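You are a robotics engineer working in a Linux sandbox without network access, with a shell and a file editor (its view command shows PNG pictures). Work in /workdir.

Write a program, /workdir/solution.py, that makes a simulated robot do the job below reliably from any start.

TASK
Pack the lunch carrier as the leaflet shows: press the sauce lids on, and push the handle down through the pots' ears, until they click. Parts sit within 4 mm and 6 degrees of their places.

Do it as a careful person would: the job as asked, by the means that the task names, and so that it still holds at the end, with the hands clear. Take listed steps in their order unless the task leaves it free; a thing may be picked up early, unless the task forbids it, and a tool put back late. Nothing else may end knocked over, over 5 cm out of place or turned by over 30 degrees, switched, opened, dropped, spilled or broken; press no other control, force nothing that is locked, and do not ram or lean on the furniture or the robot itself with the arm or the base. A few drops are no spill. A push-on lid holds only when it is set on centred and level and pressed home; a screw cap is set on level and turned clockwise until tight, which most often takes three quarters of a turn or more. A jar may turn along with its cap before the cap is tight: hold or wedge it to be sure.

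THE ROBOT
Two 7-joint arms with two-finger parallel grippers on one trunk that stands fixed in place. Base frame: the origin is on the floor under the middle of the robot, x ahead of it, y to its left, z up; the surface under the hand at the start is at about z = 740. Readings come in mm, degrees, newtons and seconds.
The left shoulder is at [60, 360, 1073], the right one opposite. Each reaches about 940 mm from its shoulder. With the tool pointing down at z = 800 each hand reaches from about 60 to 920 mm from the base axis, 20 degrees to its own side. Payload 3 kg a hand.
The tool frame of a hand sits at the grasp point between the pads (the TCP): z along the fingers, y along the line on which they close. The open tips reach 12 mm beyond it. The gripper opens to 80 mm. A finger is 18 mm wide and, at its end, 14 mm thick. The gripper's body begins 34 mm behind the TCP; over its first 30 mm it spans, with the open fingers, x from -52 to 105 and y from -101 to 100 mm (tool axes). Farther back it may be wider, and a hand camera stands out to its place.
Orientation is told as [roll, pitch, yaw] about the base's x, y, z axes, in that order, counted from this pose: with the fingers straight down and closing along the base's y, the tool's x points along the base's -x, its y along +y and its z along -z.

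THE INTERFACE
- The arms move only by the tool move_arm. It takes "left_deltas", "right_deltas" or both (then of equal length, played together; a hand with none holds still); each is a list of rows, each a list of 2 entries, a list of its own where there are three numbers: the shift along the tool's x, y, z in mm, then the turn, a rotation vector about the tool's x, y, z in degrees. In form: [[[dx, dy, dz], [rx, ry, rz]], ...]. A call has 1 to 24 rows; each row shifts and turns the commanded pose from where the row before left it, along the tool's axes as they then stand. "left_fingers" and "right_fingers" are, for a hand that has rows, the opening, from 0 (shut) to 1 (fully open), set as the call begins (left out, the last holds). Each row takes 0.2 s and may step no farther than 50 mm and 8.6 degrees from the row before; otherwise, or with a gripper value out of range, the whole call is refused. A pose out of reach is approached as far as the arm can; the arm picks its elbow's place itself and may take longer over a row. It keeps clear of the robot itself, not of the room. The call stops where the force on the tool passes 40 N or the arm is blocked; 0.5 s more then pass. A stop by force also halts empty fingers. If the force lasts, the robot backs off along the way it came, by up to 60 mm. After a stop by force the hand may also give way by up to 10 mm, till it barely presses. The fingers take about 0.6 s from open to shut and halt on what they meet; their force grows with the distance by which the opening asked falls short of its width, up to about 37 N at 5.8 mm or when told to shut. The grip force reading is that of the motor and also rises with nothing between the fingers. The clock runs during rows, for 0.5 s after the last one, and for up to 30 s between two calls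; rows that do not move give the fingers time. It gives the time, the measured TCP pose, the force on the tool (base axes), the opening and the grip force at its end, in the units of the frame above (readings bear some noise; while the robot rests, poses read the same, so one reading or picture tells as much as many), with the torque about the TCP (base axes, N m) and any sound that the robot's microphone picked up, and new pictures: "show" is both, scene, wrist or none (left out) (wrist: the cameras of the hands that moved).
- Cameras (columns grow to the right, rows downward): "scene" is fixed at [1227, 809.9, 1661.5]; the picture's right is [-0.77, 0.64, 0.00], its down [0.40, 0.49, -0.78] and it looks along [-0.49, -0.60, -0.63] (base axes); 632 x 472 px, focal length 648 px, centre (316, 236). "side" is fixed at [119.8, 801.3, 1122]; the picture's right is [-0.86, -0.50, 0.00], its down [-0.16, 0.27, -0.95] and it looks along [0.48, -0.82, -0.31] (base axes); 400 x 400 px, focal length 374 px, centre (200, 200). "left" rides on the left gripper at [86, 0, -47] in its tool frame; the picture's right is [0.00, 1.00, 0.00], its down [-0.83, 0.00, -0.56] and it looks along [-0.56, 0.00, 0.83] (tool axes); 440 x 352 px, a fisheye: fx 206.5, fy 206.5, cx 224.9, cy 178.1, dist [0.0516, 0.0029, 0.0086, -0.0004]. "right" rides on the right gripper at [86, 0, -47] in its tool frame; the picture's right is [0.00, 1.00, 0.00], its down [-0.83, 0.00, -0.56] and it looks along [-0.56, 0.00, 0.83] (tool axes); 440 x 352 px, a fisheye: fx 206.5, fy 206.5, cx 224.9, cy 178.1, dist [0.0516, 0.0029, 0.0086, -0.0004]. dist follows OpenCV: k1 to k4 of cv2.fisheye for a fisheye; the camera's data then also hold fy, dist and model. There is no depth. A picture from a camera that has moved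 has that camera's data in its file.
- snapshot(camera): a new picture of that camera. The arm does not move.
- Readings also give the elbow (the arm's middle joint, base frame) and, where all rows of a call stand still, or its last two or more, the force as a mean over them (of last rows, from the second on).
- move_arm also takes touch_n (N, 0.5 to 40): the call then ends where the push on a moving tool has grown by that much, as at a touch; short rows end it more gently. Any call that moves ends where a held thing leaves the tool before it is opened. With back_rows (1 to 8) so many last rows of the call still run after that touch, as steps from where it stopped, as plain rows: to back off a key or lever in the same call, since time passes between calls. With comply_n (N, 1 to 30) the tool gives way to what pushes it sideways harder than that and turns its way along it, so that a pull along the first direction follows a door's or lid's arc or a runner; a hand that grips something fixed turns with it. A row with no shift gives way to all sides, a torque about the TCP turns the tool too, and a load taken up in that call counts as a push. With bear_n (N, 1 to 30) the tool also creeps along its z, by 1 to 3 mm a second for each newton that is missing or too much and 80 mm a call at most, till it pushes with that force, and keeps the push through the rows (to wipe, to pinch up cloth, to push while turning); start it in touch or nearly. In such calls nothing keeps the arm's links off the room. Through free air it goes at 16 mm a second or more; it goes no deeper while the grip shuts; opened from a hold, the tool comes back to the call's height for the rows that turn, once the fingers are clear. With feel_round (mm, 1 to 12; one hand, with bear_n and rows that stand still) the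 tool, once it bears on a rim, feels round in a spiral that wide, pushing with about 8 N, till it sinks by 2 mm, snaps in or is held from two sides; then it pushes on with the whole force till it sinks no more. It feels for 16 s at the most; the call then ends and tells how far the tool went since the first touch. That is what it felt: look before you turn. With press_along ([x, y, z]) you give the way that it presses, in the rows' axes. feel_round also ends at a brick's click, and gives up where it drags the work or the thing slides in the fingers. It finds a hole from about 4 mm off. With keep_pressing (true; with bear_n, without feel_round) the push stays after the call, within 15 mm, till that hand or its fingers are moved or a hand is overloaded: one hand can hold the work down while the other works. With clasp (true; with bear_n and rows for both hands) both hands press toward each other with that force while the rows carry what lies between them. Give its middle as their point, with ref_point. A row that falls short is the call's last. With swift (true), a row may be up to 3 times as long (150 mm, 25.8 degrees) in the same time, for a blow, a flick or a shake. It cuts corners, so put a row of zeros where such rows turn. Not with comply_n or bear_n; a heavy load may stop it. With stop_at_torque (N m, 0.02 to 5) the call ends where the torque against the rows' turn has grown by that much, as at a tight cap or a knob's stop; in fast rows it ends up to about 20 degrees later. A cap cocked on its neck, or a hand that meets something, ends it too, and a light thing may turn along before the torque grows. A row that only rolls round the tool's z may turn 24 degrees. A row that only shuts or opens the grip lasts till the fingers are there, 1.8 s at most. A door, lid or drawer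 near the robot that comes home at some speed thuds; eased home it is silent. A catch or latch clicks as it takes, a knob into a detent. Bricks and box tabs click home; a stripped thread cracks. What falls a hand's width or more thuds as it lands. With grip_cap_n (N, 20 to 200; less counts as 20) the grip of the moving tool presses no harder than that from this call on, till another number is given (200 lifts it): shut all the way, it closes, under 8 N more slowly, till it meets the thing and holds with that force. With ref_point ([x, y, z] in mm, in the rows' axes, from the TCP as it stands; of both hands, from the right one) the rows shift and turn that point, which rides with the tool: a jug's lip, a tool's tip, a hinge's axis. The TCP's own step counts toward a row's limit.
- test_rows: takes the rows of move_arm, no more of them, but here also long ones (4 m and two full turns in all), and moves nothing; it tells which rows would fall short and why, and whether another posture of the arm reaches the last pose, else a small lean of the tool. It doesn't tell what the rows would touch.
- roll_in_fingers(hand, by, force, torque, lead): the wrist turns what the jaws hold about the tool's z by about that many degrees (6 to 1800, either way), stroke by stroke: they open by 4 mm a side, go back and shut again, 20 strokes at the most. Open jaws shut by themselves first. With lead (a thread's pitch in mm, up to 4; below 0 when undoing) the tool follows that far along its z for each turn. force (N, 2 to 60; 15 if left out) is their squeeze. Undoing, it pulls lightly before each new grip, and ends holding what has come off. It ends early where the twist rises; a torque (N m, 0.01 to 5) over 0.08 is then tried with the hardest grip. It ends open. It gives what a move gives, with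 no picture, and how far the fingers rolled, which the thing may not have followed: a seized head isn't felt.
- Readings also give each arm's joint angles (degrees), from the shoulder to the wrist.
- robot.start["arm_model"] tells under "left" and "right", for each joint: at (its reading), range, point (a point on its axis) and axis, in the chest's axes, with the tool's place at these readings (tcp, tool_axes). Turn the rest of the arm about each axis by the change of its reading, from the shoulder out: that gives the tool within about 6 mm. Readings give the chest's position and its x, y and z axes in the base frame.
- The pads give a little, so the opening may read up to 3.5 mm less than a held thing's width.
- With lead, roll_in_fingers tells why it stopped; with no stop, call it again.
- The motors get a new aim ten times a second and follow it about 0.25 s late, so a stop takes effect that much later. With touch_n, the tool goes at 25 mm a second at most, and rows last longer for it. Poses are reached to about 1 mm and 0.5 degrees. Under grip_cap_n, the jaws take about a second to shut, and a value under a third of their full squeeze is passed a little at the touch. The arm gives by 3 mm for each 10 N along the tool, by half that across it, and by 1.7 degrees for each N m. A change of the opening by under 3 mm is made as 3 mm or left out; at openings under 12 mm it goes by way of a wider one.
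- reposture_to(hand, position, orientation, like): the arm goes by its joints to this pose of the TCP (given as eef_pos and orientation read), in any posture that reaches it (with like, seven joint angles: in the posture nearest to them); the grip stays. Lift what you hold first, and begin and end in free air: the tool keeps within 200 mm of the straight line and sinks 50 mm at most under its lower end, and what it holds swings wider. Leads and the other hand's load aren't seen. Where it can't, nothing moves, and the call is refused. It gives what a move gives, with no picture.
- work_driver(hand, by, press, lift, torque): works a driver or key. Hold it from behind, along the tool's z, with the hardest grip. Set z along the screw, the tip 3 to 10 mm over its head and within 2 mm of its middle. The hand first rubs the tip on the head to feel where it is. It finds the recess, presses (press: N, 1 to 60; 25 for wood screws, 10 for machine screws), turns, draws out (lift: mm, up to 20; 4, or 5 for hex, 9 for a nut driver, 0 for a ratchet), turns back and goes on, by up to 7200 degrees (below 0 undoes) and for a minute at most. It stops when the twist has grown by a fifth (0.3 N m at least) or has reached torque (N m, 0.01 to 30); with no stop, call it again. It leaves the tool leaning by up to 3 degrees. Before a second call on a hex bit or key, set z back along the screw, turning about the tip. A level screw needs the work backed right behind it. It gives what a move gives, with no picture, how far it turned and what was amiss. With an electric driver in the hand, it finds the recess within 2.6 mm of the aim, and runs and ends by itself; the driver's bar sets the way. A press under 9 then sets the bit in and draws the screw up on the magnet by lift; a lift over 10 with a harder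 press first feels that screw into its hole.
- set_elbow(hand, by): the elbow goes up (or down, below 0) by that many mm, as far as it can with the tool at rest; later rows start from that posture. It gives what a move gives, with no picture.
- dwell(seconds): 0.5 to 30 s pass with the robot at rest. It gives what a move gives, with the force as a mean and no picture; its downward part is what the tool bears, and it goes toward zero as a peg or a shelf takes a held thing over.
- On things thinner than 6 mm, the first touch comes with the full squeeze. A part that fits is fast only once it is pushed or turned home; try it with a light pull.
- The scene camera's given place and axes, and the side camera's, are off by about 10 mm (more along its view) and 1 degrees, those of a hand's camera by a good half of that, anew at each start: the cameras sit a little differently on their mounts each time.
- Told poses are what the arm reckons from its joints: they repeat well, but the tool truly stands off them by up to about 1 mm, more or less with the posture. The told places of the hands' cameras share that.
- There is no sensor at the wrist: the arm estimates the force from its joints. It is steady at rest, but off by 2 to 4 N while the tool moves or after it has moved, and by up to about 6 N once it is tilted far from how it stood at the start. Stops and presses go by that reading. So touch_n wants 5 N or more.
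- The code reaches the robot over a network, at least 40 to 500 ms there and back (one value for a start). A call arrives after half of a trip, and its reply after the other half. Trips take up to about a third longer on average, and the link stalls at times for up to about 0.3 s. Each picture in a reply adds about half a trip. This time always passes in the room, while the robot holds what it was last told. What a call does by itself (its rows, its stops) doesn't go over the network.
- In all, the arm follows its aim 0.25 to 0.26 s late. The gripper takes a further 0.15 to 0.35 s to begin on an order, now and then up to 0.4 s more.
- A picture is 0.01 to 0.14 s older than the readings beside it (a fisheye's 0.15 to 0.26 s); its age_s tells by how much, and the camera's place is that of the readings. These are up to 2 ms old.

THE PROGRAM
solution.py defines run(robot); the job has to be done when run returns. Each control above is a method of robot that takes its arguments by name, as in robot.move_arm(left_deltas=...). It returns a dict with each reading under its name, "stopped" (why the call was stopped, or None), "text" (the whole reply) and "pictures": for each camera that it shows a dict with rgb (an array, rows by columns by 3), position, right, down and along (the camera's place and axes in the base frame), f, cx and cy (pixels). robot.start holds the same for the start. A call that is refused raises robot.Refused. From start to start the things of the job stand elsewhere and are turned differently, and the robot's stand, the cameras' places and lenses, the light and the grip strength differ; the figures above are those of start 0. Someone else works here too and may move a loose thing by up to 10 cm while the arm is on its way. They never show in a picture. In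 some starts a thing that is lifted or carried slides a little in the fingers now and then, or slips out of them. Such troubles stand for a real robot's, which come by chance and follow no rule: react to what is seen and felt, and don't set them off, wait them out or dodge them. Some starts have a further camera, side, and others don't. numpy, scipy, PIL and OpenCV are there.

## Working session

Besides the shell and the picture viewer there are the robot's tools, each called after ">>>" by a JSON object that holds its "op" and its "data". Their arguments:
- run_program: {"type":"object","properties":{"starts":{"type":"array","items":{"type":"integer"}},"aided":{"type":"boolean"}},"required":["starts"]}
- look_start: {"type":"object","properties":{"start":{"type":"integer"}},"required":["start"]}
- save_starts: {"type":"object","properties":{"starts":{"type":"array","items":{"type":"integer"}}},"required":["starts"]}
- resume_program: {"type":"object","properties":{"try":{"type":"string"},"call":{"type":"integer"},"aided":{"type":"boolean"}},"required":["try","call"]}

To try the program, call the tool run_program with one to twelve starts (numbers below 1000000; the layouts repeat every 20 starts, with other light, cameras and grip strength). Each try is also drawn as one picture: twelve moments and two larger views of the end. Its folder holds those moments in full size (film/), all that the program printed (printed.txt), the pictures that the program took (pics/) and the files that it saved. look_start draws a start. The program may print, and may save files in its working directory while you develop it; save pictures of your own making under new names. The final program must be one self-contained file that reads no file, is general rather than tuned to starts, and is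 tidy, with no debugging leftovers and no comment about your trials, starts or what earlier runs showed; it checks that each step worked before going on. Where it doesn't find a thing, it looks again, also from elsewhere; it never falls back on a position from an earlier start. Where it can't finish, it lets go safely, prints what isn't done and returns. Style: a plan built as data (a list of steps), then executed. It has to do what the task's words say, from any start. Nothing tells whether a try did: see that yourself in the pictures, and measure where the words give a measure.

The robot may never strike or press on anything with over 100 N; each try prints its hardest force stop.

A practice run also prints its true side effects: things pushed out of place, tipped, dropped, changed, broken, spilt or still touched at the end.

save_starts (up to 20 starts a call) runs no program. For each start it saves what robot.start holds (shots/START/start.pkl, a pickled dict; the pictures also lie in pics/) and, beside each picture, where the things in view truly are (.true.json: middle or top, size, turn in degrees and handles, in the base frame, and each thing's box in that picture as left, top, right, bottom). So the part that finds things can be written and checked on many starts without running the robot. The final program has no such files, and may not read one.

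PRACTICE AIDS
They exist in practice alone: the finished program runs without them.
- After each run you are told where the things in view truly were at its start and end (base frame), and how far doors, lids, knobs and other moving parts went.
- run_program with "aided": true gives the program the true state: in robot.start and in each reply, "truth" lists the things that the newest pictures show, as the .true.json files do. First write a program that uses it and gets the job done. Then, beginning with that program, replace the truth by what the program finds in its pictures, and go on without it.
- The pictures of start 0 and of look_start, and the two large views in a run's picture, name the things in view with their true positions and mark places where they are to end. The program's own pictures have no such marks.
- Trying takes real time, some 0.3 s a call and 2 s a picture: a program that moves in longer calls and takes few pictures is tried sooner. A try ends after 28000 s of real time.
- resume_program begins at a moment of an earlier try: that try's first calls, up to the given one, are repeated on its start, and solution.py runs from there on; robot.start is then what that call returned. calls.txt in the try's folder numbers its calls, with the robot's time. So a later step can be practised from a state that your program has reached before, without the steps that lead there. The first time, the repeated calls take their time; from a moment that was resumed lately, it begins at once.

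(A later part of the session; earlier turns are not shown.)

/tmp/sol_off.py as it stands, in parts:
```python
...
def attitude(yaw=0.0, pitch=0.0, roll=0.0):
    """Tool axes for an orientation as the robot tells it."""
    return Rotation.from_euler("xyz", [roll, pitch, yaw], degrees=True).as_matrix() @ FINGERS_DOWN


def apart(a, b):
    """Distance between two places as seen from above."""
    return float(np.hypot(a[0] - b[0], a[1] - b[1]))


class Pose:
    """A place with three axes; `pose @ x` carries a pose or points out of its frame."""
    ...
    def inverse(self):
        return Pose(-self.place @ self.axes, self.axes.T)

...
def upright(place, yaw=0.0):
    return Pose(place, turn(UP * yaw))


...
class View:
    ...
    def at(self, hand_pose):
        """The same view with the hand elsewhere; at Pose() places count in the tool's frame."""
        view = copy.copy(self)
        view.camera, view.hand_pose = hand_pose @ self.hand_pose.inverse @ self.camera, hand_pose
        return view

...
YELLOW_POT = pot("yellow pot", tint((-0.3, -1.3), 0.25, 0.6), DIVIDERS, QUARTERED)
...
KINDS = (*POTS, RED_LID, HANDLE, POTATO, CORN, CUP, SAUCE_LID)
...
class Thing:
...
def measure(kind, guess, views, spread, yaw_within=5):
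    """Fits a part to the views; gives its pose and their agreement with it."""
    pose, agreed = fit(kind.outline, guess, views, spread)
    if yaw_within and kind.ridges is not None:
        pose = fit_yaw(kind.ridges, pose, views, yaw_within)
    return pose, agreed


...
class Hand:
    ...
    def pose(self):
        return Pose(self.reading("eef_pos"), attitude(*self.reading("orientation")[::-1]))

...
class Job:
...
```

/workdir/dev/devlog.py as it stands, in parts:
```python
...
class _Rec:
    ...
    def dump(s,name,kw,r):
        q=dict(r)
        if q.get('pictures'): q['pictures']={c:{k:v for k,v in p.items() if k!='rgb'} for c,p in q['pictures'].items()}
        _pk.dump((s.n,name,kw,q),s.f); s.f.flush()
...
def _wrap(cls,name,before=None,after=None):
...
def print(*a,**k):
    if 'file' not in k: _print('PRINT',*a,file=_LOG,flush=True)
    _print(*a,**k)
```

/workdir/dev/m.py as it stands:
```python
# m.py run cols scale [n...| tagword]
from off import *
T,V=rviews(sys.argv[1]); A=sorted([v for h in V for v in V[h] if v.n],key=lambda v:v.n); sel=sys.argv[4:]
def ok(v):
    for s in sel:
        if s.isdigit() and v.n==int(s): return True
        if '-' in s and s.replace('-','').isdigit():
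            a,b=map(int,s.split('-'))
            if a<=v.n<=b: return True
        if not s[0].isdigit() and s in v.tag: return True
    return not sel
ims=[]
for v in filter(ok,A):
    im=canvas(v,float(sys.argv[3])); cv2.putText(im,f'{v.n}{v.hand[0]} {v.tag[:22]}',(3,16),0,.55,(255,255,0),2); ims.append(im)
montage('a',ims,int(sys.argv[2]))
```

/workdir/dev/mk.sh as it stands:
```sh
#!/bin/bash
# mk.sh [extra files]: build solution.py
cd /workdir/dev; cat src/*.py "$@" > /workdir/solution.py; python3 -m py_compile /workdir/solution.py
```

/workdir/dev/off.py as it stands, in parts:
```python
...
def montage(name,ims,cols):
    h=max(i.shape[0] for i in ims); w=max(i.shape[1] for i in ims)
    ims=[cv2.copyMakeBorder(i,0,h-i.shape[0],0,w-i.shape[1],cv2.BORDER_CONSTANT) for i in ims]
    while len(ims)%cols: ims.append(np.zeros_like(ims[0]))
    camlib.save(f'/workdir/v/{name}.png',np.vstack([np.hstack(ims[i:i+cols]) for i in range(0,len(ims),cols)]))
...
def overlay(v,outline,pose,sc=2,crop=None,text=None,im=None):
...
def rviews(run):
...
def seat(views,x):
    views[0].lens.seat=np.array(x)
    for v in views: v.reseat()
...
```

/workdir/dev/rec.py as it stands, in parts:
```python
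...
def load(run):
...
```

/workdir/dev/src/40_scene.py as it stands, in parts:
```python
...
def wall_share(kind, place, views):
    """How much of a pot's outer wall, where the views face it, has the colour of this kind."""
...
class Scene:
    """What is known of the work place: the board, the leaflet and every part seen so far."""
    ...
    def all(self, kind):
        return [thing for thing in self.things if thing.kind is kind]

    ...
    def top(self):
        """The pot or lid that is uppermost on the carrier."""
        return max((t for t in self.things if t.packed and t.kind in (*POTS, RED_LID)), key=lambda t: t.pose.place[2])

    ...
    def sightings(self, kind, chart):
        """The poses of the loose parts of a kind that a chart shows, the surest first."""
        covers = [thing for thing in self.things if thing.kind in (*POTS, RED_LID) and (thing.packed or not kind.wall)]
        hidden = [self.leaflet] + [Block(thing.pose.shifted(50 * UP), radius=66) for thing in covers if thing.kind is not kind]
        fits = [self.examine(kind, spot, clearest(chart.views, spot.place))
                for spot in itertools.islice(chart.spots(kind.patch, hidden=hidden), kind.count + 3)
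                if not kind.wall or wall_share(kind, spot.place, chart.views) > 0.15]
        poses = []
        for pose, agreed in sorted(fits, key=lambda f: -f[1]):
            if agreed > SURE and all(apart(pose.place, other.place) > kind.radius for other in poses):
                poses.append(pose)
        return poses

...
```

View /workdir/v/a.png

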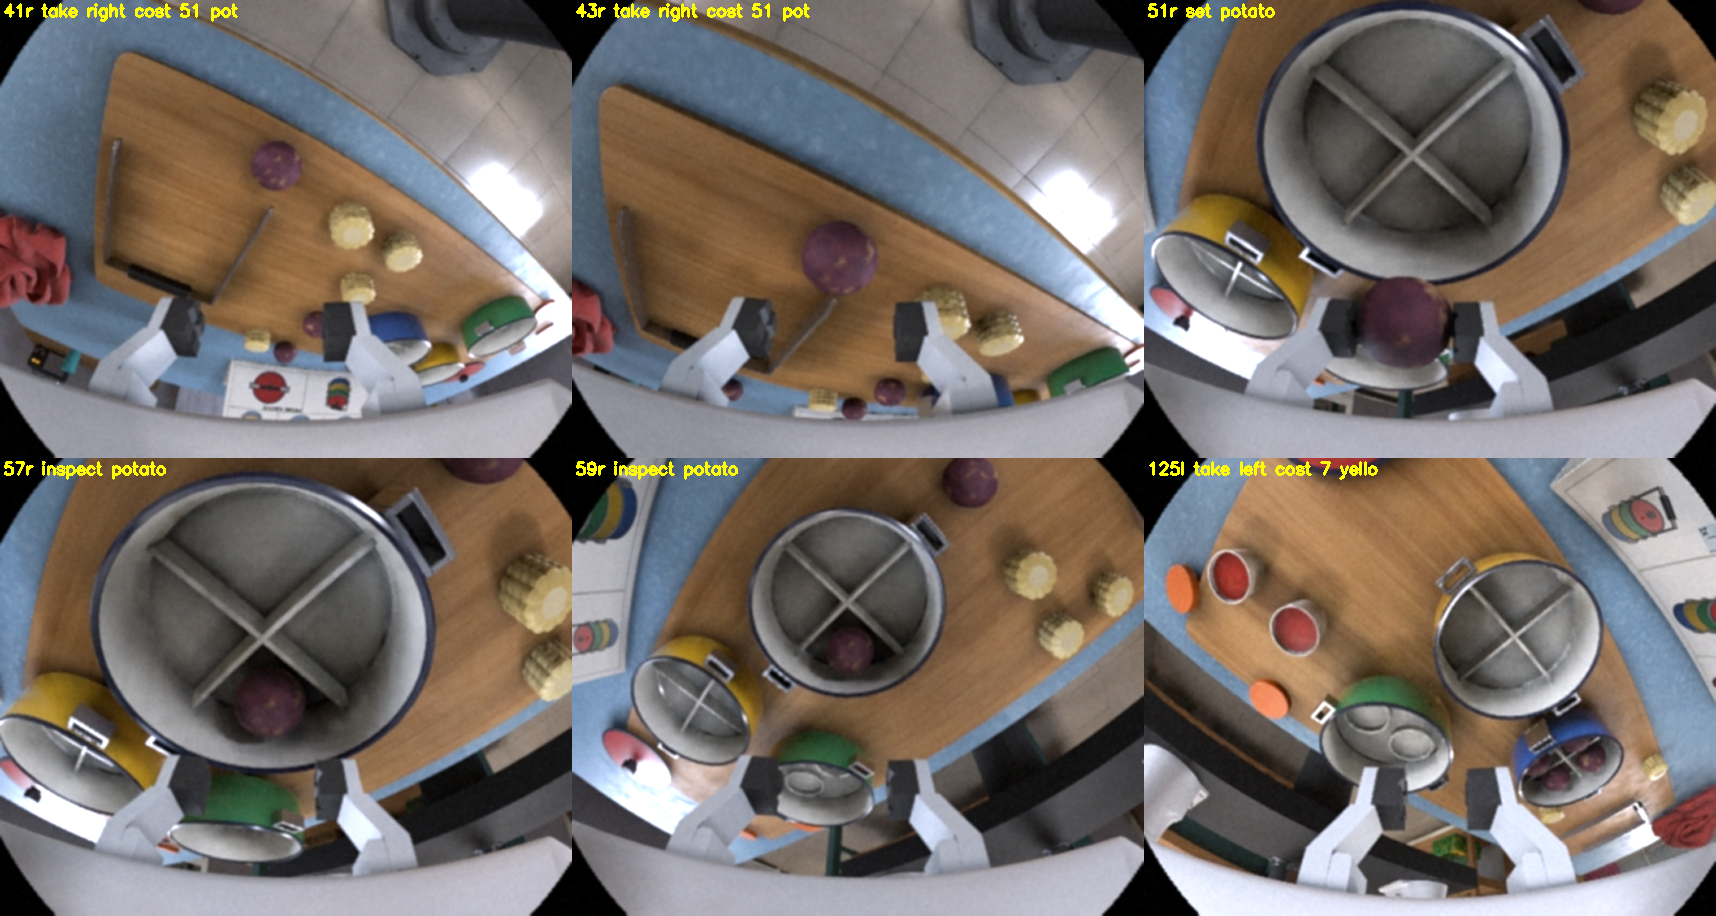

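```bash
cd /workdir/dev; head -3 ../runs/013_start0/calls.txt | cut -c1-150; sed -n '122,124p' ../runs/013_start0/calls.txt | cut -c1-150
python3 - <<'E'
import re
p='src/40_scene.py'; s=open(p).read()
s=s.replace("""                if not kind.wall or wall_share(kind, spot.place, chart.views) > 0.15]""",
"""                if not kind.wall or wall_share(kind, spot.place, chart.views) > 0.15
                or any(apart(spot.place, thing.pose.place) < 15 for thing in self.all(kind))]""")
open(p,'w').write(s)
E
cat >> devlog.py <<'E'


def _save(s,*a):
    st=dict(lens=[(h.lens.seat,h.lens.gain) for h in s.hands],things=[(t.kind.name,t.pose.place,t.pose.axes,t.packed) for t in s.scene.things],
            blocks=[(b.top.place,b.top.axes) for b in (s.scene.board,s.scene.leaflet)])
    _pk.dump(st,open(f'state_{s.link.robot.n}.pkl','wb')); return f'STATE {s.link.robot.n}'
_wrap(Job,'pack_one',_save)
def _resume(path):
    def begin(s):
        st=_pk.load(open(path,'rb')); K={k.name:k for k in KINDS}
        for h,(a,b) in zip(s.hands,st['lens']): h.lens.seat,h.lens.gain=a,b
        s.scene=Scene(Pose(),Pose())
        s.scene.board.top,s.scene.leaflet.top=(Pose(*b) for b in st['blocks'])
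        s.scene.things=[Thing(K[n],Pose(p,a),k) for n,p,a,k in st['things']]
    Job.begin=begin
E
cat > rs.sh <<'E'
#!/bin/bash
# rs.sh run n : build a solution that resumes from state n of a run
echo "_resume('/workdir/runs/$1/state_$2.pkl')" > /tmp/res.py; /workdir/dev/mk.sh devlog.py /tmp/res.py
E
chmod +x rs.sh; ./mk.sh devlog.py
```

```text
1 2.5 s move_arm
2 3.9 s move_arm
3 5.0 s move_arm
122 251.2 s move_arm
123 256.3 s move_arm
124 261.2 s move_arm
```

>>> {"op": "run_program", "data": {"starts": [0]}}

```text
start 0: the program ran to its end; ended at 2011 s after 890 calls; force stops 0; side effects: none; picture: runs/014_start0/film.png
truly, at the start (base frame, mm): blue carrier pot middle [640.0, -50.0, 773.0], turned -90.0 degrees; yellow carrier pot middle [683.0, 125.0, 773.0], turned -90.0 degrees; green carrier pot middle [522.0, 125.0, 773.0], turned -90.0 degrees; red carrier lid middle [727.0, 352.0, 763.0], turned 135.0 degrees; boiled potato middle [747.0, -167.0, 764.0], turned 87.0 degrees; corn cob slice middle [560.0, -175.0, 761.0], turned -90.0 degrees; boiled potato middle [821.0, -339.0, 756.0], turned 177.0 degrees; corn cob slice middle [738.0, -222.0, 761.0], turned 3.0 degrees; boiled potato middle [647.0, -175.0, 764.0], turned 10.0 degrees; corn cob slice middle [488.0, -175.0, 761.0], turned -90.0 degrees; boiled potato middle [468.0, -329.0, 764.0], turned 87.0 degrees; corn cob slice middle [488.0, -243.0, 761.0], turned -90.0 degrees; chilli sauce cup middle [560.0, 335.0, 762.0], turned -90.0 degrees; chilli sauce cup middle [560.0, 260.0, 762.0], turned -90.0 degrees; sauce cup lid middle [492.0, 397.0, 749.0], turned 92.0 degrees; sauce cup lid middle [449.0, 247.0, 752.0], turned -78.0 degrees
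truly, at the end (base frame, mm): blue carrier pot middle [639.0, -49.0, 773.0], turned -89.0 degrees; yellow carrier pot middle [639.0, -51.0, 818.0], turned -90.0 degrees; green carrier pot middle [638.0, -52.0, 863.0], turned -91.0 degrees; red carrier lid middle [637.0, -52.0, 898.0], turned 85.0 degrees; boiled potato middle [611.0, -77.0, 769.0], turned 13.0 degrees; corn cob slice middle [610.0, -23.0, 811.0], turned 15.0 degrees; boiled potato middle [665.0, -77.0, 769.0], turned -169.0 degrees; corn cob slice middle [665.0, -78.0, 811.0], turned 19.0 degrees; boiled potato middle [667.0, -21.0, 769.0], turned -34.0 degrees; corn cob slice middle [667.0, -25.0, 811.0], turned -106.0 degrees; boiled potato middle [610.0, -21.0, 769.0], turned -168.0 degrees; corn cob slice middle [612.0, -78.0, 811.0], turned -120.0 degrees; chilli sauce cup middle [638.0, -22.0, 857.0], turned -105.0 degrees; chilli sauce cup middle [636.0, -82.0, 857.0], turned -135.0 degrees; sauce cup lid middle [638.0, -22.0, 870.0], turned 85.0 degrees; sauce cup lid middle [636.0, -82.0, 870.0], turned -128.0 degrees
the handle pushed down through the ears: the handle does not go down to its place
the handle pushed down through the ears: the handle does not go down to its place
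the handle pushed down through the ears: the handle does not go down to its place
the handle pushed down through the ears: the handle does not go down to its place
the handle pushed down through the ears: the handle does not go down to its place
the handle pushed down through the ears: the handle does not go down to its place
the handle pushed down through the ears: the handle does not go down to its place
the handle pushed down through the ears: the handle does not go down to its place
the handle pushed down through the ears: the handle does not go down to its place
the handle pushed down through the ears: the handle does not go down to its place
Not done: the handle pushed down through the ears. Reason: the handle does not go down to its place.
```

```bash
cd /workdir/runs/014_start0; grep -v '^   #' log.txt | sed -n '38,215p' | grep -v 'STATE\|TAG set\|TAG inspect' | cut -c1-170; tail -1 log.txt
```

```text
FOLLOW True blue pot[639.1 -50.3 747.7]y89.7t0.0 moved [-1.2 -0.9] 0.2 agree 0.69
LOWER short 0.7 end [666.  -77.4 752.2]y134.7t0.0 is [666.  -77.9 761. ]y135.1t0.1
FOLLOW True blue pot[638.8 -49.7 747.7]y90.0t0.0 moved [-0.3  0.6] 0.2 agree 0.62
CHECK potato err [0.7 0.9 0.7]y0.0t0.0 agree 0.69
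TAG take right cost 7 yellow pot[682.5 125.  748.3]y90.0t0.1 pick [637.1  79.6 790.5]rpy[  0.  -0. 135.] put [593.3 -95.2 834.7]rpy[  0.   0. 135.]
TOOK True yellow pot[682.5 124.9 747.9]y-90.1t0.1
HOLD yellow pot shift(tool) [-2.7 -1.6  1.2] rot [ 0.2 -0.9 -0.2] agree 0.55 used True
FOLLOW True blue pot[639.3 -49.7 747.7]y90.0t0.0 moved [0.5 0.1] -0.0 agree 0.74
LOWER short 0.2 end [639.3 -49.7 792.7]y90.0t0.0 is [639.3 -48.8 793.1]y90.0t0.2
CHECK yellow pot err [-1.6  0.1 -0.3]y0.2t0.8 agree 0.73
TAG take right cost 50 corn slice[ 559.8 -174.4  748. ]y-0.0t0.0 pick [ 556.8 -176.2  774. ]rpy[ 0. -7. 30.] put [614.5 -26.8 829.7]rpy[  0.  -7. 135.]
TOOK True corn slice[ 559.6 -174.5  747.9]y71.4t0.0
HOLD corn slice shift(tool) [-3.3 -0.3  0.6] rot [-1.1  2.1 -0. ] agree 0.74 used False
FOLLOW True yellow pot[638.7 -51.5 792.7]y90.2t0.0 moved [-0.5 -0.3] 0.0 agree 0.81
LOWER short -1.0 end [611.6 -24.6 797.2]y135.2t0.0 is [611.8 -24.9 802.8]y135.3t0.3
FOLLOW True yellow pot[638.9 -51.6 792.7]y90.2t0.0 moved [ 0.2 -0.1] 0.0 agree 0.79
CHECK corn slice err [0.1 0.7 1.6]y-0.0t0.4 agree 0.80
TAG take right cost 53 corn slice[ 488.2 -173.9  748. ]y-0.0t0.0 pick [ 486.4 -176.9  774. ]rpy[ 0. -7. 60.] put [663.3 -26.9 829.7]rpy[ 0. -7. 45.]
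TOOK True corn slice[ 487.9 -174.2  747.9]y-160.9t0.0
HOLD corn slice shift(tool) [ 0.9  1.9 -0.2] rot [ 4.2 -2.2 -0. ] agree 0.77 used True
FOLLOW True yellow pot[639.9 -50.8 792.7]y90.5t0.0 moved [1.  0.7] 0.2 agree 0.79
LOWER short 0.5 end [666.6 -23.6 797.2]y45.5t0.0 is [666.8 -23.7 804.3]y45.7t0.2
FOLLOW True yellow pot[639.2 -48.9 792.7]y91.2t0.0 moved [-0.7  1.9] 0.8 agree 0.81
CHECK corn slice err [-1.9 -2.4  1.6]y0.0t0.5 agree 0.77
TAG take right cost 54 corn slice[ 487.7 -242.2  748. ]y0.0t0.0 pick [ 488.6 -238.8  774. ]rpy[ 0.  7. 75.] put [615.2 -74.  829.7]rpy[-0.  7. 46.]
TOOK True corn slice[ 487.8 -242.6  748. ]y169.6t0.0
HOLD corn slice shift(tool) [-0.4  0.2  1.3] rot [-2.3 -0.8 -0. ] agree 0.69 used False
FOLLOW True yellow pot[639.1 -49.1 792.7]y91.2t0.0 moved [-0.  -0.2] 0.0 agree 0.86
LOWER short 0.1 end [612.7 -76.7 797.2]y46.2t0.0 is [613.2 -77.2 803.8]y46.1t0.1
FOLLOW True yellow pot[639.6 -49.1 792.7]y91.0t0.0 moved [ 0.5 -0.1] -0.2 agree 0.72
CHECK corn slice err [ 0.2 -0.8  0.1]y0.1t2.8 agree 0.68
TAG take right cost 62 corn slice[ 738.7 -222.5  748.1]y0.0t0.0 pick [ 737.  -219.5  774.1]rpy[ -0.   7. 120.] put [664.5 -73.2 829.7]rpy[ -0.   7. 136.]
TOOK True corn slice[ 737.4 -221.9  748. ]y120.0t0.3
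HOLD corn slice shift(tool) [-1.3  0.5  0.5] rot [-0.9 -2.2 -0. ] agree 0.76 used False
FOLLOW True yellow pot[638.5 -49.8 792.7]y91.0t0.0 moved [-1.1 -0.6] 0.0 agree 0.81
LOWER short 0.0 end [666.  -76.3 797.2]y136.0t0.0 is [665.8 -76.1 803.8]y136.3t0.2
FOLLOW True yellow pot[638.3 -49.1 792.7]y91.2t0.0 moved [-0.2  0.6] 0.2 agree 0.70
CHECK corn slice err [0.3 0.4 0.4]y0.0t1.5 agree 0.71
TAG take right cost 4 green pot[521.4 125.2 747.9]y-90.0t0.0 pick [475.9  79.7 789.9]rpy[ -0.   0. 135.] put [593.8 -95.6 879.7]rpy[  0.   0. 136.]
TOOK True green pot[521.1 125.1 748. ]y-90.2t0.1
HOLD green pot shift(tool) [-3.5 -1.5  1.5] rot [-0.3 -0.6  1.2] agree 0.53 used True
FOLLOW True yellow pot[638.7 -49.4 792.7]y91.5t0.0 moved [ 0.4 -0.3] 0.2 agree 0.75
LOWER short -1.0 end [638.7 -49.4 837.7]y91.5t0.0 is [639.  -48.6 837.2]y91.9t0.5
CHECK green pot err [-1.2 -0.5 -0.5]y0.3t0.8 agree 0.74
TAG take left cost 26 sauce cup[558.9 335.  748. ]y0.0t0.0 pick [559.7 332.1 774. ]rpy[ -0.   5. -75.] put [638.3 -23.6 868.2]rpy[  0.   5. -88.]
TOOK True sauce cup[559.4 335.3 747.5]y-75.0t0.2
HOLD sauce cup shift(tool) [-0.7 -0.9 -0.2] rot [-0.  -0.2  0. ] agree 0.94 used False
FOLLOW True green pot[639.2 -51.5 837.7]y92.0t0.0 moved [ 0.1 -0.9] 0.2 agree 0.71
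LOWER short -0.2 end [638.2 -21.5 842.2]y-88.0t0.0 is [638.9 -22.4 842.1]y-87.9t0.1
FOLLOW True green pot[638.9 -51.4 837.7]y92.0t0.0 moved [-0.4  0.1] 0.0 agree 0.71
CHECK sauce cup err [1.1 0.2 0.2]y-0.0t0.3 agree 0.81
TAG take left cost 30 sauce cup[559.3 260.4 747.9]y-0.0t0.0 pick [557.1 262.5 773.9]rpy[  0.  -5. -45.] put [639.8 -78.4 868.2]rpy[ -0.  -5. -88.]
TOOK True sauce cup[559.4 260.4 747.7]y-171.1t0.0
HOLD sauce cup shift(tool) [-0.8 -0.8  0.2] rot [ 0.2 -0.3  0. ] agree 0.72 used False
FOLLOW True green pot[639.  -51.6 837.7]y92.3t0.0 moved [ 0.2 -0.2] 0.2 agree 0.79
LOWER short 0.2 end [640.2 -81.5 842.2]y-87.7t0.0 is [640.6 -81.7 842.4]y-88.0t0.1
FOLLOW True green pot[638.9 -51.5 837.7]y92.0t0.0 moved [-0.2  0.1] -0.2 agree 0.74
CHECK sauce cup err [ 0.7  0.  -0.1]y-0.0t0.1 agree 0.86
TAG take left cost 37 sauce lid[448.9 247.6 747.9]y-0.0t0.0 pick [448.9 247.6 760.7]rpy[  0.   0. -45.] put [640.  -82.2 879. ]rpy[  0.   0. -88.]
TOOK True sauce lid[448.5 247.  746.3]y-45.0t0.8
HOLD sauce lid shift(tool) [-0.9 -0.8 -0.4] rot [ 0.6 -0.8  0. ] agree 0.72 used False
FOLLOW True green pot[638.8 -51.3 837.7]y89.0t0.0 moved [-0.1  0.2] -3.0 agree 0.88
LOWER short 2.4 end [639.9 -82.  866.2]y-91.0t0.0 is [640.4 -81.9 868.6]y-90.9t0.3
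FOLLOW True green pot[638.8 -51.2 837.7]y92.5t0.0 moved [0.  0.1] 3.5 agree 0.84
CHECK sauce lid err [ 0.5 -2.1 -1.3]y0.0t0.6 agree 0.95
TAG press
PRESS True z 886.8
TAG take left cost 35 sauce lid[492.1 397.5 742. ]y0.1t11.3 pick [492.  400.  754.6]rpy[  0. -11. -90.] put [637.8 -22.4 879. ]rpy[  0.   0. -87.]
TOOK True sauce lid[491.2 395.9 742.8]y-90.0t9.9
HOLD sauce lid shift(tool) [ 0.2 -0.8 -0.9] rot [-1.8 -0.4 -0. ] agree 0.72 used False
FOLLOW True green pot[638.9 -52.  837.7]y92.5t0.0 moved [ 0.1 -0.7] -0.0 agree 0.71
LOWER short 3.3 end [638.  -23.2 866.2]y-87.5t0.0 is [639.  -23.7 869.5]y-87.8t0.3
HOLD sauce lid shift(tool) [ 0.3 -1.  -0.8] rot [-1.7  0.2 -0. ] agree 0.64 used False
FOLLOW True green pot[638.9 -51.9 837.7]y92.8t0.0 moved [-0.   0.1] 0.2 agree 0.72
LOWER short -0.7 end [638.2 -23.2 866.2]y-87.2t0.0 is [638.7 -23.2 865.5]y-87.5t0.4
FOLLOW True green pot[638.9 -51.6 837.7]y92.0t0.0 moved [-0.   0.3] -0.8 agree 0.72
CHECK sauce lid err [ 0.4 -1.1 -0.9]y-0.0t0.8 agree 0.79
TAG press
PRESS True z 886.8
TAG take left cost 9 red lid[725.2 351.7 747.8]y-0.0t0.1 pick [725.1 351.7 773.8]rpy[  0.  -0. -45.] put [638.9 -51.6 908.7]rpy[  0.   0. -88.]
TOOK True red lid[726.2 352.2 746.6]y-45.0t0.3
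HOLD red lid shift(tool) [-0.5 -0.6  0.7] rot [-0.1 -0.3  0. ] agree 0.67 used True
FOLLOW True green pot[639.7 -52.  837.7]y88.0t0.0 moved [ 0.8 -0.4] -4.0 agree 0.79
LOWER short -1.5 end [639.7 -52.  882.7]y-92.0t0.0 is [639.  -51.7 881.3]y-91.9t0.2
CHECK red lid err [-0.  -0.7 -1.1]y-0.0t0.6 agree 0.79
TAG take right cost 26 handle[ 681.  -385.4  756. ]y89.6t90.0 pick [ 658.5 -457.8  764.5]rpy[-0. 35. -0.] put [ 634.3 -124.8  922.1]rpy[ -0. -55.   3.]
TOOK True handle[ 680.4 -385.3  755.5]y89.7t89.7
HOLD handle shift(tool) [-0.8 -0.3  1.4] rot [ 0.8 -0.3 -0.6] agree 0.60 used True
FOLLOW True red lid[639.3 -52.5 882.7]y-88.2t0.0 moved [ 0.4 -0.5] -1.2 agree 0.72
LOWER short 64.1 end [639.3 -52.5 944.1]y91.8t0.0 is [ 639.8  -53.5 1008.4]y92.0t0.1
HOLD handle shift(tool) [ 0.7  0.1 -0.8] rot [-1.3  0.2 -0.2] agree 0.60 used True
FOLLOW True red lid[639.5 -52.5 882.7]y-88.0t0.0 moved [0.1 0. ] 0.2 agree 0.73
LOWER short 64.3 end [639.5 -52.5 944.1]y92.0t0.0 is [ 639.1  -52.9 1008.6]y92.1t0.2
HOLD handle shift(tool) [-0.  -0.1  0.1] rot [ 0.  -0.1 -0.5] agree 0.61 used True
FOLLOW True red lid[639.3 -52.6 882.7]y-88.5t0.0 moved [-0.2 -0.2] -0.5 agree 0.72
LOWER short 63.8 end [639.3 -52.6 944.1]y91.5t0.0 is [ 640.3  -53.  1008.1]y91.0t0.2
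PRINT the handle pushed down through the ears: the handle does not go down to its place
TAG aside [ 680.4 -385.3  755.5]y89.7t89.7
LOWER short 1.1 end [ 680.4 -385.3  755.5]y89.7t89.7 is [ 680.3 -383.1  756.7]y89.6t89.7
TAG survey handle
FOLLOW True red lid[638.6 -52.4 882.7]y-88.0t0.0 moved [-0.7  0.2] 0.5 agree 0.72
SCENE handle[ 680.4 -383.4  756. ]y89.5t90.0
TAG take right cost 26 handle[ 680.4 -383.4  756. ]y89.5t90.0 pick [ 657.7 -455.7  764.5]rpy[ 0. 35. -1.] put [ 632.6 -125.1  922.1]rpy[ -0. -55.   2.]
TOOK True handle[ 681.6 -383.2  755.3]y89.6t89.6
HOLD handle shift(tool) [-0.1  0.1  0.9] rot [-0.2 -0.2 -0.4] agree 0.61 used True
FOLLOW True red lid[639.4 -52.5 882.7]y-88.2t0.0 moved [ 0.8 -0.1] -0.3 agree 0.73
LOWER short 64.6 end [639.4 -52.5 944.1]y91.8t0.0 is [ 638.3  -52.4 1008.8]y91.9t0.2
HOLD handle shift(tool) [0.1 0.  0.1] rot [-0.4  0.2 -0.3] agree 0.64 used True
FOLLOW True red lid[638.7 -52.7 882.7]y-88.7t0.0 moved [-0.7 -0.2] -0.5 agree 0.72
LOWER short 19.7 end [638.7 -52.7 944.1]y91.3t0.0 is [639.  -52.2 963.7]y91.3t0.1
HOLD handle shift(tool) [-0.6  0.2 -0.3] rot [-0. -0.  0.] agree 0.66 used True
FOLLOW True red lid[638.6 -52.7 882.7]y-88.7t0.0 moved [-0.1 -0. ] 0.0 agree 0.74
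LOWER short 65.2 end [638.6 -52.7 944.1]y91.3t0.0 is [ 640.3  -52.1 1009.3]y91.2t0.1
PRINT the handle pushed down through the ears: the handle does not go down to its place
TAG aside [ 681.6 -383.2  755.3]y89.6t89.6
LOWER short 0.1 end [ 681.6 -383.2  755.3]y89.6t89.6 is [ 681.1 -382.6  755.5]y89.5t89.6
TAG survey handle
FOLLOW True red lid[637.4 -52.5 882.7]y-88.7t0.0 moved [-1.2  0.2] 0.0 agree 0.75
SCENE handle[ 679.7 -382.3  756. ]y89.1t90.0
TAG take right cost 26 handle[ 679.7 -382.3  756. ]y89.1t90.0 pick [ 656.5 -454.5  764.5]rpy[ 0. 35. -1.] put [ 630.5 -125.1  922.1]rpy[ -0. -55.   1.]
TOOK True handle[ 679.8 -382.8  755.2]y89.1t89.8
HOLD handle shift(tool) [-0.6 -0.4  1. ] rot [-0.5  0.1 -0.9] agree 0.63 used True
FOLLOW True red lid[638.5 -52.7 882.7]y-89.0t0.0 moved [ 1.1 -0.3] -0.2 agree 0.75
LOWER short 64.3 end [638.5 -52.7 944.1]y91.0t0.0 is [ 639.7  -52.5 1008.5]y90.7t0.1
HOLD handle shift(tool) [ 0.6 -0.  -0.6] rot [ 0.   0.  -0.3] agree 0.63 used True
FOLLOW True red lid[638.4 -52.8 882.7]y-89.0t0.0 moved [-0.1 -0.1] 0.0 agree 0.74
LOWER short 19.1 end [638.4 -52.8 944.1]y91.0t0.0 is [636.7 -53.1 963.6]y91.1t0.3
HOLD handle shift(tool) [-1.2  0.9  0.7] rot [-0.2  0.3 -0. ] agree 0.65 used True
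FOLLOW True red lid[638.4 -52.7 882.7]y-89.0t0.0 moved [-0.   0.1] 0.0 agree 0.73
LOWER short 65.0 end [638.4 -52.7 944.1]y91.0t0.0 is [ 638.   -52.7 1009.1]y91.0t0.0
PRINT the handle pushed down through the ears: the handle does not go down to its place
TAG aside [ 679.8 -382.8  755.2]y89.1t89.8
LOWER short 0.4 end [ 679.8 -382.8  755.2]y89.1t89.8 is [ 678.6 -381.8  755.6]y89.0t89.7
TAG survey handle
FOLLOW True red lid[637.2 -52.3 882.7]y-88.7t0.0 moved [-1.2  0.5] 0.3 agree 0.73
SCENE handle[ 678.6 -382.5  756. ]y88.6t90.0
TAG take right cost 26 handle[ 678.6 -382.5  756. ]y88.6t90.0 pick [ 654.8 -454.5  764.5]rpy[-0. 35. -1.] put [ 630.3 -124.9  922.1]rpy[ -0. -55.   1.]
cpu 51.1
```

```bash
cd /workdir/runs; for d in 004_* 006_* 013* 014*; do python3 - $d <<'E'
import sys,os,glob,time
d=sys.argv[1]; fs=[f for f in glob.glob(d+'/**',recursive=True) if os.path.isfile(f)]
ts=sorted(os.path.getmtime(f) for f in fs); c=open(d+'/calls.txt').read().strip().split('\n')
print(d,time.strftime('%H:%M:%S',time.gmtime(ts[0])),time.strftime('%H:%M:%S',time.gmtime(ts[-1])),c[-1],len(glob.glob(d+'/pics/*.png')))
E
done; ls -la --time-style=full-iso 014_start0/state_* | awk '{print $7,$9}' | sort | head -30; grep -A1 STATE 014_start0/log.txt | grep STATE | tr '\n' ' '; nproc; uptime
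```

```text
004_start0 00:00:00 18:11:09 35 77.3 s move_arm 22
004_start14 00:00:00 18:11:02 35 69.7 s move_arm 22
004_start3 00:00:00 18:11:03 35 66.1 s move_arm 22
004_start8 00:00:00 18:11:12 35 77.2 s move_arm 22
006_start21 00:00:00 18:41:51 70 189.4 s move_arm 52
006_start22 00:00:00 18:41:20 72 178.5 s move_arm 53
006_start28 00:00:00 18:41:58 73 202.4 s move_arm 53
006_start33 00:00:00 18:41:36 74 198.9 s move_arm 53
006_start35 00:00:00 18:41:24 72 190.3 s move_arm 53
006_start37 00:00:00 18:41:29 73 188.3 s move_arm 53
013_start0 00:00:00 20:00:33 291 691.5 s move_arm 106
014_start0 00:00:00 21:04:35 890 2010.8 s move_arm 202
20:04:35.474330696 014_start0/state_38.pkl
20:05:46.838903260 014_start0/state_57.pkl
20:06:44.570995404 014_start0/state_77.pkl
20:07:45.274992920 014_start0/state_97.pkl
20:08:42.759648609 014_start0/state_118.pkl
20:09:55.980001290 014_start0/state_140.pkl
20:11:10.160628228 014_start0/state_162.pkl
20:12:28.184513565 014_start0/state_183.pkl
20:13:38.137241369 014_start0/state_205.pkl
20:14:45.392956884 014_start0/state_225.pkl
20:16:00.403628776 014_start0/state_245.pkl
20:17:19.873344847 014_start0/state_265.pkl
20:18:29.788907644 014_start0/state_286.pkl
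20:20:11.767379945 014_start0/state_312.pkl
20:22:20.149722591 014_start0/state_347.pkl
20:23:27.257855461 014_start0/state_365.pkl
20:27:52.884354061 014_start0/state_417.pkl
20:32:10.326982418 014_start0/state_471.pkl
20:36:28.308845671 014_start0/state_527.pkl
20:40:30.264225571 014_start0/state_581.pkl
20:44:57.362815855 014_start0/state_637.pkl
20:49:02.444942001 014_start0/state_690.pkl
20:52:58.931435259 014_start0/state_744.pkl
20:57:10.107117972 014_start0/state_792.pkl
21:01:25.556001545 014_start0/state_844.pkl
STATE 38 STATE 57 STATE 77 STATE 97 STATE 118 STATE 140 STATE 162 STATE 183 STATE 205 STATE 225 STATE 245 STATE 265 STATE 286 STATE 312 STATE 347 STATE 365 STATE 417 STATE 471 STATE 527 STATE 581 STATE 637 STATE 690 STATE 744 STATE 792 STATE 844 2
 21:07:00 up  3:44,  0 users,  load average: 0.18, 0.07, 0.02
```

```bash
cd /workdir/runs/014_start0; n=$(grep -n "TAG take.*handle" log.txt | head -1 | cut -d: -f1); sed -n "$((n-1)),$((n+42))p" log.txt | cut -c1-220
```

```text
STATE 365
TAG take right cost 26 handle[ 681.  -385.4  756. ]y89.6t90.0 pick [ 658.5 -457.8  764.5]rpy[-0. 35. -0.] put [ 634.3 -124.8  922.1]rpy[ -0. -55.   3.]
   #366 l t710 n18   [480.0, 521.2, 1038.2] [-0.4, 0.0, -0.2] F [0.7, 1.1, 0.1] g 28.6 0.0
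   #367 r t713 n9  {'fingers': 0.27} [658.4, -458.2, 894.5] [0.3, 35.0, -0.2] F [0.3, -0.1, -0.2] g 21.3 0.0 J [-25  47  25  76 -19  96   2]
   #368 r t714 n1  {'show': 'wrist'} [658.4, -458.3, 894.3] [0.3, 34.9, -0.2] F [-1.0, -0.5, 0.8] g 21.3 0.1 J [-25  47  25  76 -19  96   2]
   #369 r t716 n6   [680.2, -456.6, 797.2] [-0.1, 35.5, 0.0] F [0.3, -1.8, 1.4] g 21.3 0.0 J [-22  61  23  66 -22  93   3]
   #370 r t717 n1  {'show': 'wrist'} [680.3, -456.8, 797.6] [-0.2, 35.4, 0.0] F [0.4, -2.3, 1.3] g 21.3 0.0 J [-22  61  23  66 -22  93   3]
   #371 r t719 n1   [669.3, -457.8, 781.2] [-1.0, 34.6, -0.9] F [0.8, -0.1, -0.6] g 21.3 0.1 J [-23  60  23  71 -23  88   4]
   #372 r t721 n8  {'touch_n': 7} [658.6, -457.5, 764.5] [-0.5, 34.4, -0.6] F [0.3, 0.9, -0.3] g 21.3 0.0 J [-24  59  23  75 -23  85   4]
   #373 r t724 n5  {'grip_cap_n': 200, 'fingers': 0.0} [658.6, -457.4, 764.5] [-0.4, 34.4, -0.5] F [-0.2, 1.1, -0.1] g 2.4 37.0 J [-24  59  23  75 -23  85   4]
   #374 r t726 n6   [658.0, -457.5, 790.0] [-0.4, 34.6, -0.6] F [1.1, 1.0, -0.9] g 2.4 37.3 J [-24  56  23  76 -22  87   4]
TOOK True handle[ 680.4 -385.3  755.5]y89.7t89.7
TAG set handle
   #375 r t730 n19   [635.1, -123.7, 982.3] [0.0, -0.2, 3.0] F [-0.1, 0.2, -0.5] g 2.4 36.7
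   #376 r t732 n1  {'show': 'wrist'} [634.9, -124.1, 982.1] [0.0, -0.1, 3.0] F [0.4, -0.8, -0.1] g 2.4 36.8
HOLD handle shift(tool) [-0.8 -0.3  1.4] rot [ 0.8 -0.3 -0.6] agree 0.60 used True
FOLLOW True red lid[639.3 -52.5 882.7]y-88.2t0.0 moved [ 0.4 -0.5] -1.2 agree 0.72
   #377 r t735 n10   [633.4, -125.4, 1093.3] [-0.5, -56.1, 3.3] F [0.1, -0.1, 1.6] g 2.4 37.1 J [ -9   0  28 126 -96  14 104]
   #378 r t736 n2   [632.3, -124.6, 1067.7] [-0.6, -56.1, 2.8] F [-0.8, 0.4, 3.1] g 2.4 36.4 J [  -9    3   28  126 -103   16  112]
   #379 r t737 n1   [632.6, -125.6, 1068.6] [-0.9, -56.1, 3.5] F [-1.8, -1.4, 0.5] g 2.4 37.7 J [  -9    3   28  126 -103   15  112]
   #380 r t743 n24  {'touch_n': 7} [633.5, -126.2, 987.4] [-0.5, -56.1, 3.2] F [0.4, -0.7, 3.5] g 2.4 37.3 J [ -43   24   67  128 -122   34  118] stopped in row 24 (right hand): the force on the tool changed by as much a
LOWER short 64.1 end [639.3 -52.5 944.1]y91.8t0.0 is [ 639.8  -53.5 1008.4]y92.0t0.1
   #381 r t748 n22   [632.6, -125.2, 982.9] [0.1, -0.1, 2.5] F [-0.5, 1.7, 0.0] g 2.4 37.0
   #382 r t749 n1  {'show': 'wrist'} [632.5, -125.5, 983.1] [0.1, -0.1, 2.4] F [-0.7, 0.5, 0.2] g 2.4 37.0
HOLD handle shift(tool) [ 0.7  0.1 -0.8] rot [-1.3  0.2 -0.2] agree 0.60 used True
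FOLLOW True red lid[639.5 -52.5 882.7]y-88.0t0.0 moved [0.1 0. ] 0.2 agree 0.73
   #383 r t752 n10   [633.7, -124.2, 1092.7] [-0.5, -54.7, 3.6] F [0.7, 0.5, 1.2] g 2.4 37.5 J [-58   2  77 126 -92  14 100]
   #384 r t753 n2   [634.2, -125.9, 1068.5] [-0.1, -55.0, 3.2] F [0.4, 0.4, 1.3] g 2.4 36.9 J [ -54    9   76  126 -103   20  106]
   #385 r t754 n1   [633.7, -125.2, 1068.3] [-0.3, -54.9, 2.8] F [-0.5, -0.2, -0.4] g 2.4 36.8 J [ -54    9   76  127 -102   21  106]
   #386 r t756 n1   [634.5, -124.6, 1068.1] [-0.5, -54.9, 3.6] F [-0.3, -0.8, -0.3] g 2.4 37.3 J [ -55   10   77  126 -103   22  106]
   #387 r t761 n24  {'touch_n': 7} [633.7, -125.6, 987.6] [0.1, -54.8, 3.0] F [-1.3, -0.4, 3.7] g 2.4 36.8 J [ -44   25   68  128 -121   33  116] stopped in row 24 (right hand): the force on the tool changed by as much a
LOWER short 64.3 end [639.5 -52.5 944.1]y92.0t0.0 is [ 639.1  -52.9 1008.6]y92.1t0.2
   #388 r t766 n22   [633.2, -124.8, 982.8] [0.1, -0.1, 3.0] F [-1.1, 1.2, 1.3] g 2.4 36.9
   #389 r t768 n1  {'show': 'wrist'} [633.3, -125.1, 982.9] [0.1, -0.1, 3.0] F [-1.2, 1.1, 1.2] g 2.4 37.1
HOLD handle shift(tool) [-0.  -0.1  0.1] rot [ 0.  -0.1 -0.5] agree 0.61 used True
FOLLOW True red lid[639.3 -52.6 882.7]y-88.5t0.0 moved [-0.2 -0.2] -0.5 agree 0.72
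   #390 r t771 n10   [633.8, -125.7, 1093.5] [-0.3, -54.9, 3.3] F [1.0, 1.3, -0.3] g 2.4 37.1 J [-56   1  75 126 -92  13 101]
   #391 r t772 n2   [634.1, -124.2, 1068.5] [-0.3, -54.8, 3.3] F [0.3, 0.9, 1.2] g 2.4 37.1 J [ -52    8   74  126 -102   20  106]
   #392 r t773 n1   [632.9, -126.1, 1067.9] [-0.2, -54.8, 3.2] F [0.5, 0.2, 1.8] g 2.4 36.9 J [ -53    8   74  127 -102   20  106]
   #393 r t774 n1   [633.9, -125.5, 1068.9] [-0.5, -54.8, 2.9] F [-0.5, -0.6, 0.6] g 2.4 37.5 J [ -53    8   74  126 -101   20  106]
   #394 r t780 n24  {'touch_n': 7} [634.0, -125.6, 987.2] [-0.1, -54.8, 2.5] F [0.3, -0.5, 2.2] g 2.4 36.3 J [ -43   24   67  128 -120   33  116] stopped in row 24 (right hand): the force on the tool changed by as much a
LOWER short 63.8 end [639.3 -52.6 944.1]y91.5t0.0 is [ 640.3  -53.  1008.1]y91.0t0.2
PRINT the handle pushed down through the ears: the handle does not go down to its place
TAG aside [ 680.4 -385.3  755.5]y89.7t89.7
```

```bash
cd /workdir/dev; grep -n "TAG set yellow" -A12 ../runs/014_start0/log.txt | cut -c1-200 | head -20;  python3 m.py 014_start0 3 1.3 121 123 132 139 370 376 >/dev/null
```

```text
174:TAG set yellow pot
175-   #129 r t265 n8   [664.2, -24.8, 935.2] [-0.1, 0.3, 134.9] F [-0.5, 0.5, -1.6] g 3.2 37.1
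176-   #130 r t266 n1  {'show': 'wrist'} [664.1, -24.6, 935.3] [-0.1, 0.3, 134.9] F [-0.1, 0.8, -2.0] g 3.2 36.8
177-HOLD yellow pot shift(tool) [-2.7 -1.6  1.2] rot [ 0.2 -0.9 -0.2] agree 0.55 used True
178-FOLLOW True blue pot[639.3 -49.7 747.7]y90.0t0.0 moved [0.5 0.1] -0.0 agree 0.74
179-   #131 r t269 n6   [595.5, -98.0, 882.6] [0.5, 1.0, 135.4] F [0.9, 0.3, -1.0] g 3.5 37.2
180-   #132 r t270 n2   [594.8, -97.3, 856.5] [0.3, 1.4, 135.0] F [-0.1, -1.0, -0.8] g 3.5 37.0
181-   #133 r t271 n1   [594.5, -97.2, 856.8] [0.6, 0.8, 135.5] F [1.0, 1.1, -0.9] g 3.5 37.0
182-   #134 r t272 n1   [595.3, -98.4, 857.0] [0.3, 1.3, 135.0] F [-0.8, -0.3, -1.2] g 3.5 37.5
183-   #135 r t275 n9  {'touch_n': 7} [594.7, -96.9, 837.2] [0.4, 0.9, 135.1] F [2.6, 2.2, 2.7] g 3.5 36.8
184-LOWER short 0.2 end [639.3 -49.7 792.7]y90.0t0.0 is [639.3 -48.8 793.1]y90.0t0.2
185-   #136 r t277 n5  {'fingers': 0.18} [594.7, -97.0, 837.3] [0.3, 0.8, 135.1] F [-0.5, -0.8, 0.2] g 14.3 0.1
186-   #137 r t279 n6   [593.5, -96.9, 880.2] [0.8, 0.9, 135.1] F [1.2, 0.4, -0.2] g 14.3 0.2
```

View /workdir/v/a.png

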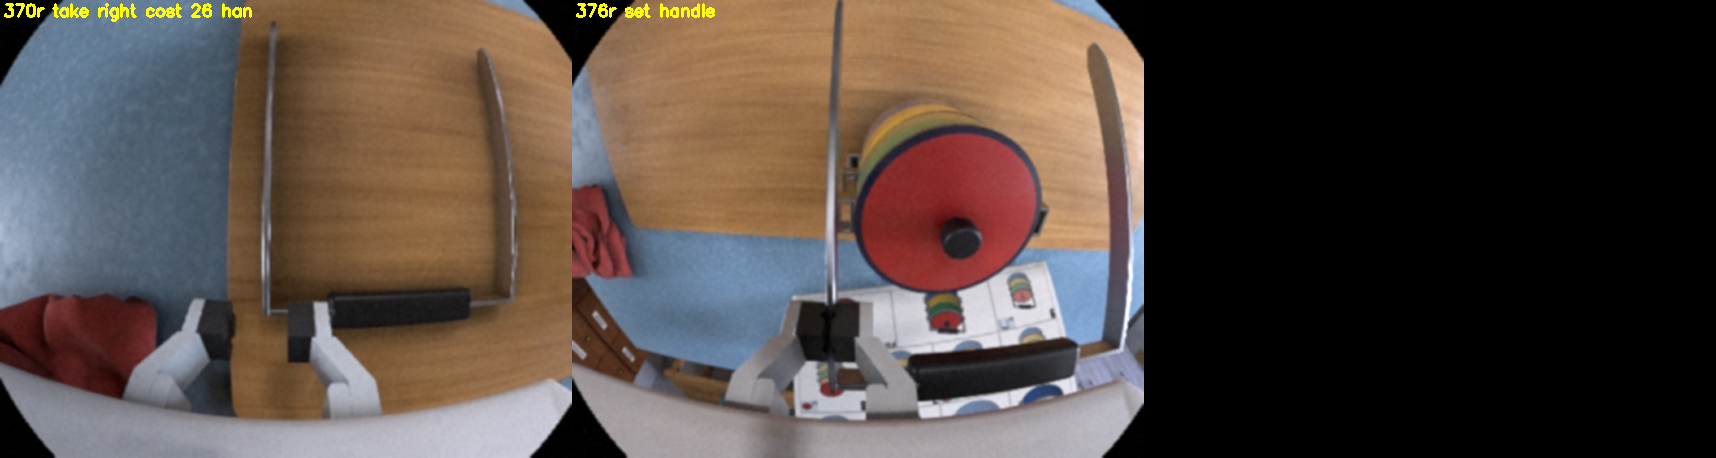

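```bash
cd /workdir/dev; cat > t_hold.py <<'E'
from off import *
run='014_start0'
T,V=rviews(run); st=pickle.load(open(f'/workdir/runs/{run}/state_118.pkl','rb'))
for h,(a,b) in zip(('right','left'),st['lens']): V[h][0].lens.gain=b; seat(V[h],a)
A={v.n:v for h in V for v in V[h]}
print([n for n in A if 118<n<142])
ims=[]
R=rec.load(run); 
def hp(n,h='right'):
    r=[x for x in R if x[0]==n][0][3]; ro,pi,ya=r[h+'_orientation']; return Pose(r[h+'_eef_pos'],attitude(ya,pi,ro))
truth=upright((683,125,748),90)
for n in (120,122):
    if n in A: ims.append(overlay(A[n],YELLOW_POT.outline,truth,2,text=str(n)))
for n in range(123,129): print(n,hp(n).place)
held=hp(127).inverse@truth
v=A[130]; ims.append(overlay(v,YELLOW_POT.outline,v.hand_pose@held,2,text='nominal'))
h2,a=measure(YELLOW_POT,held,[v.at(Pose())],YELLOW_POT.play,8); ims.append(overlay(v,YELLOW_POT.outline,v.hand_pose@h2,2,text='fit'))
print(h2.place-held.place,a)
montage('a',ims,2)
E
python3 t_hold.py
```

```text
[120, 122, 130, 138, 140]
123 [636.7  79.9 810.3]
124 [636.2  78.7 809. ]
125 [637.6  78.8 809.8]
126 [637.7  80.2 790.2]
127 [637.6  80.3 790.2]
128 [636.9  79.4 814.9]
[-3.04 -2.01  1.01] 0.5454575070247113
```

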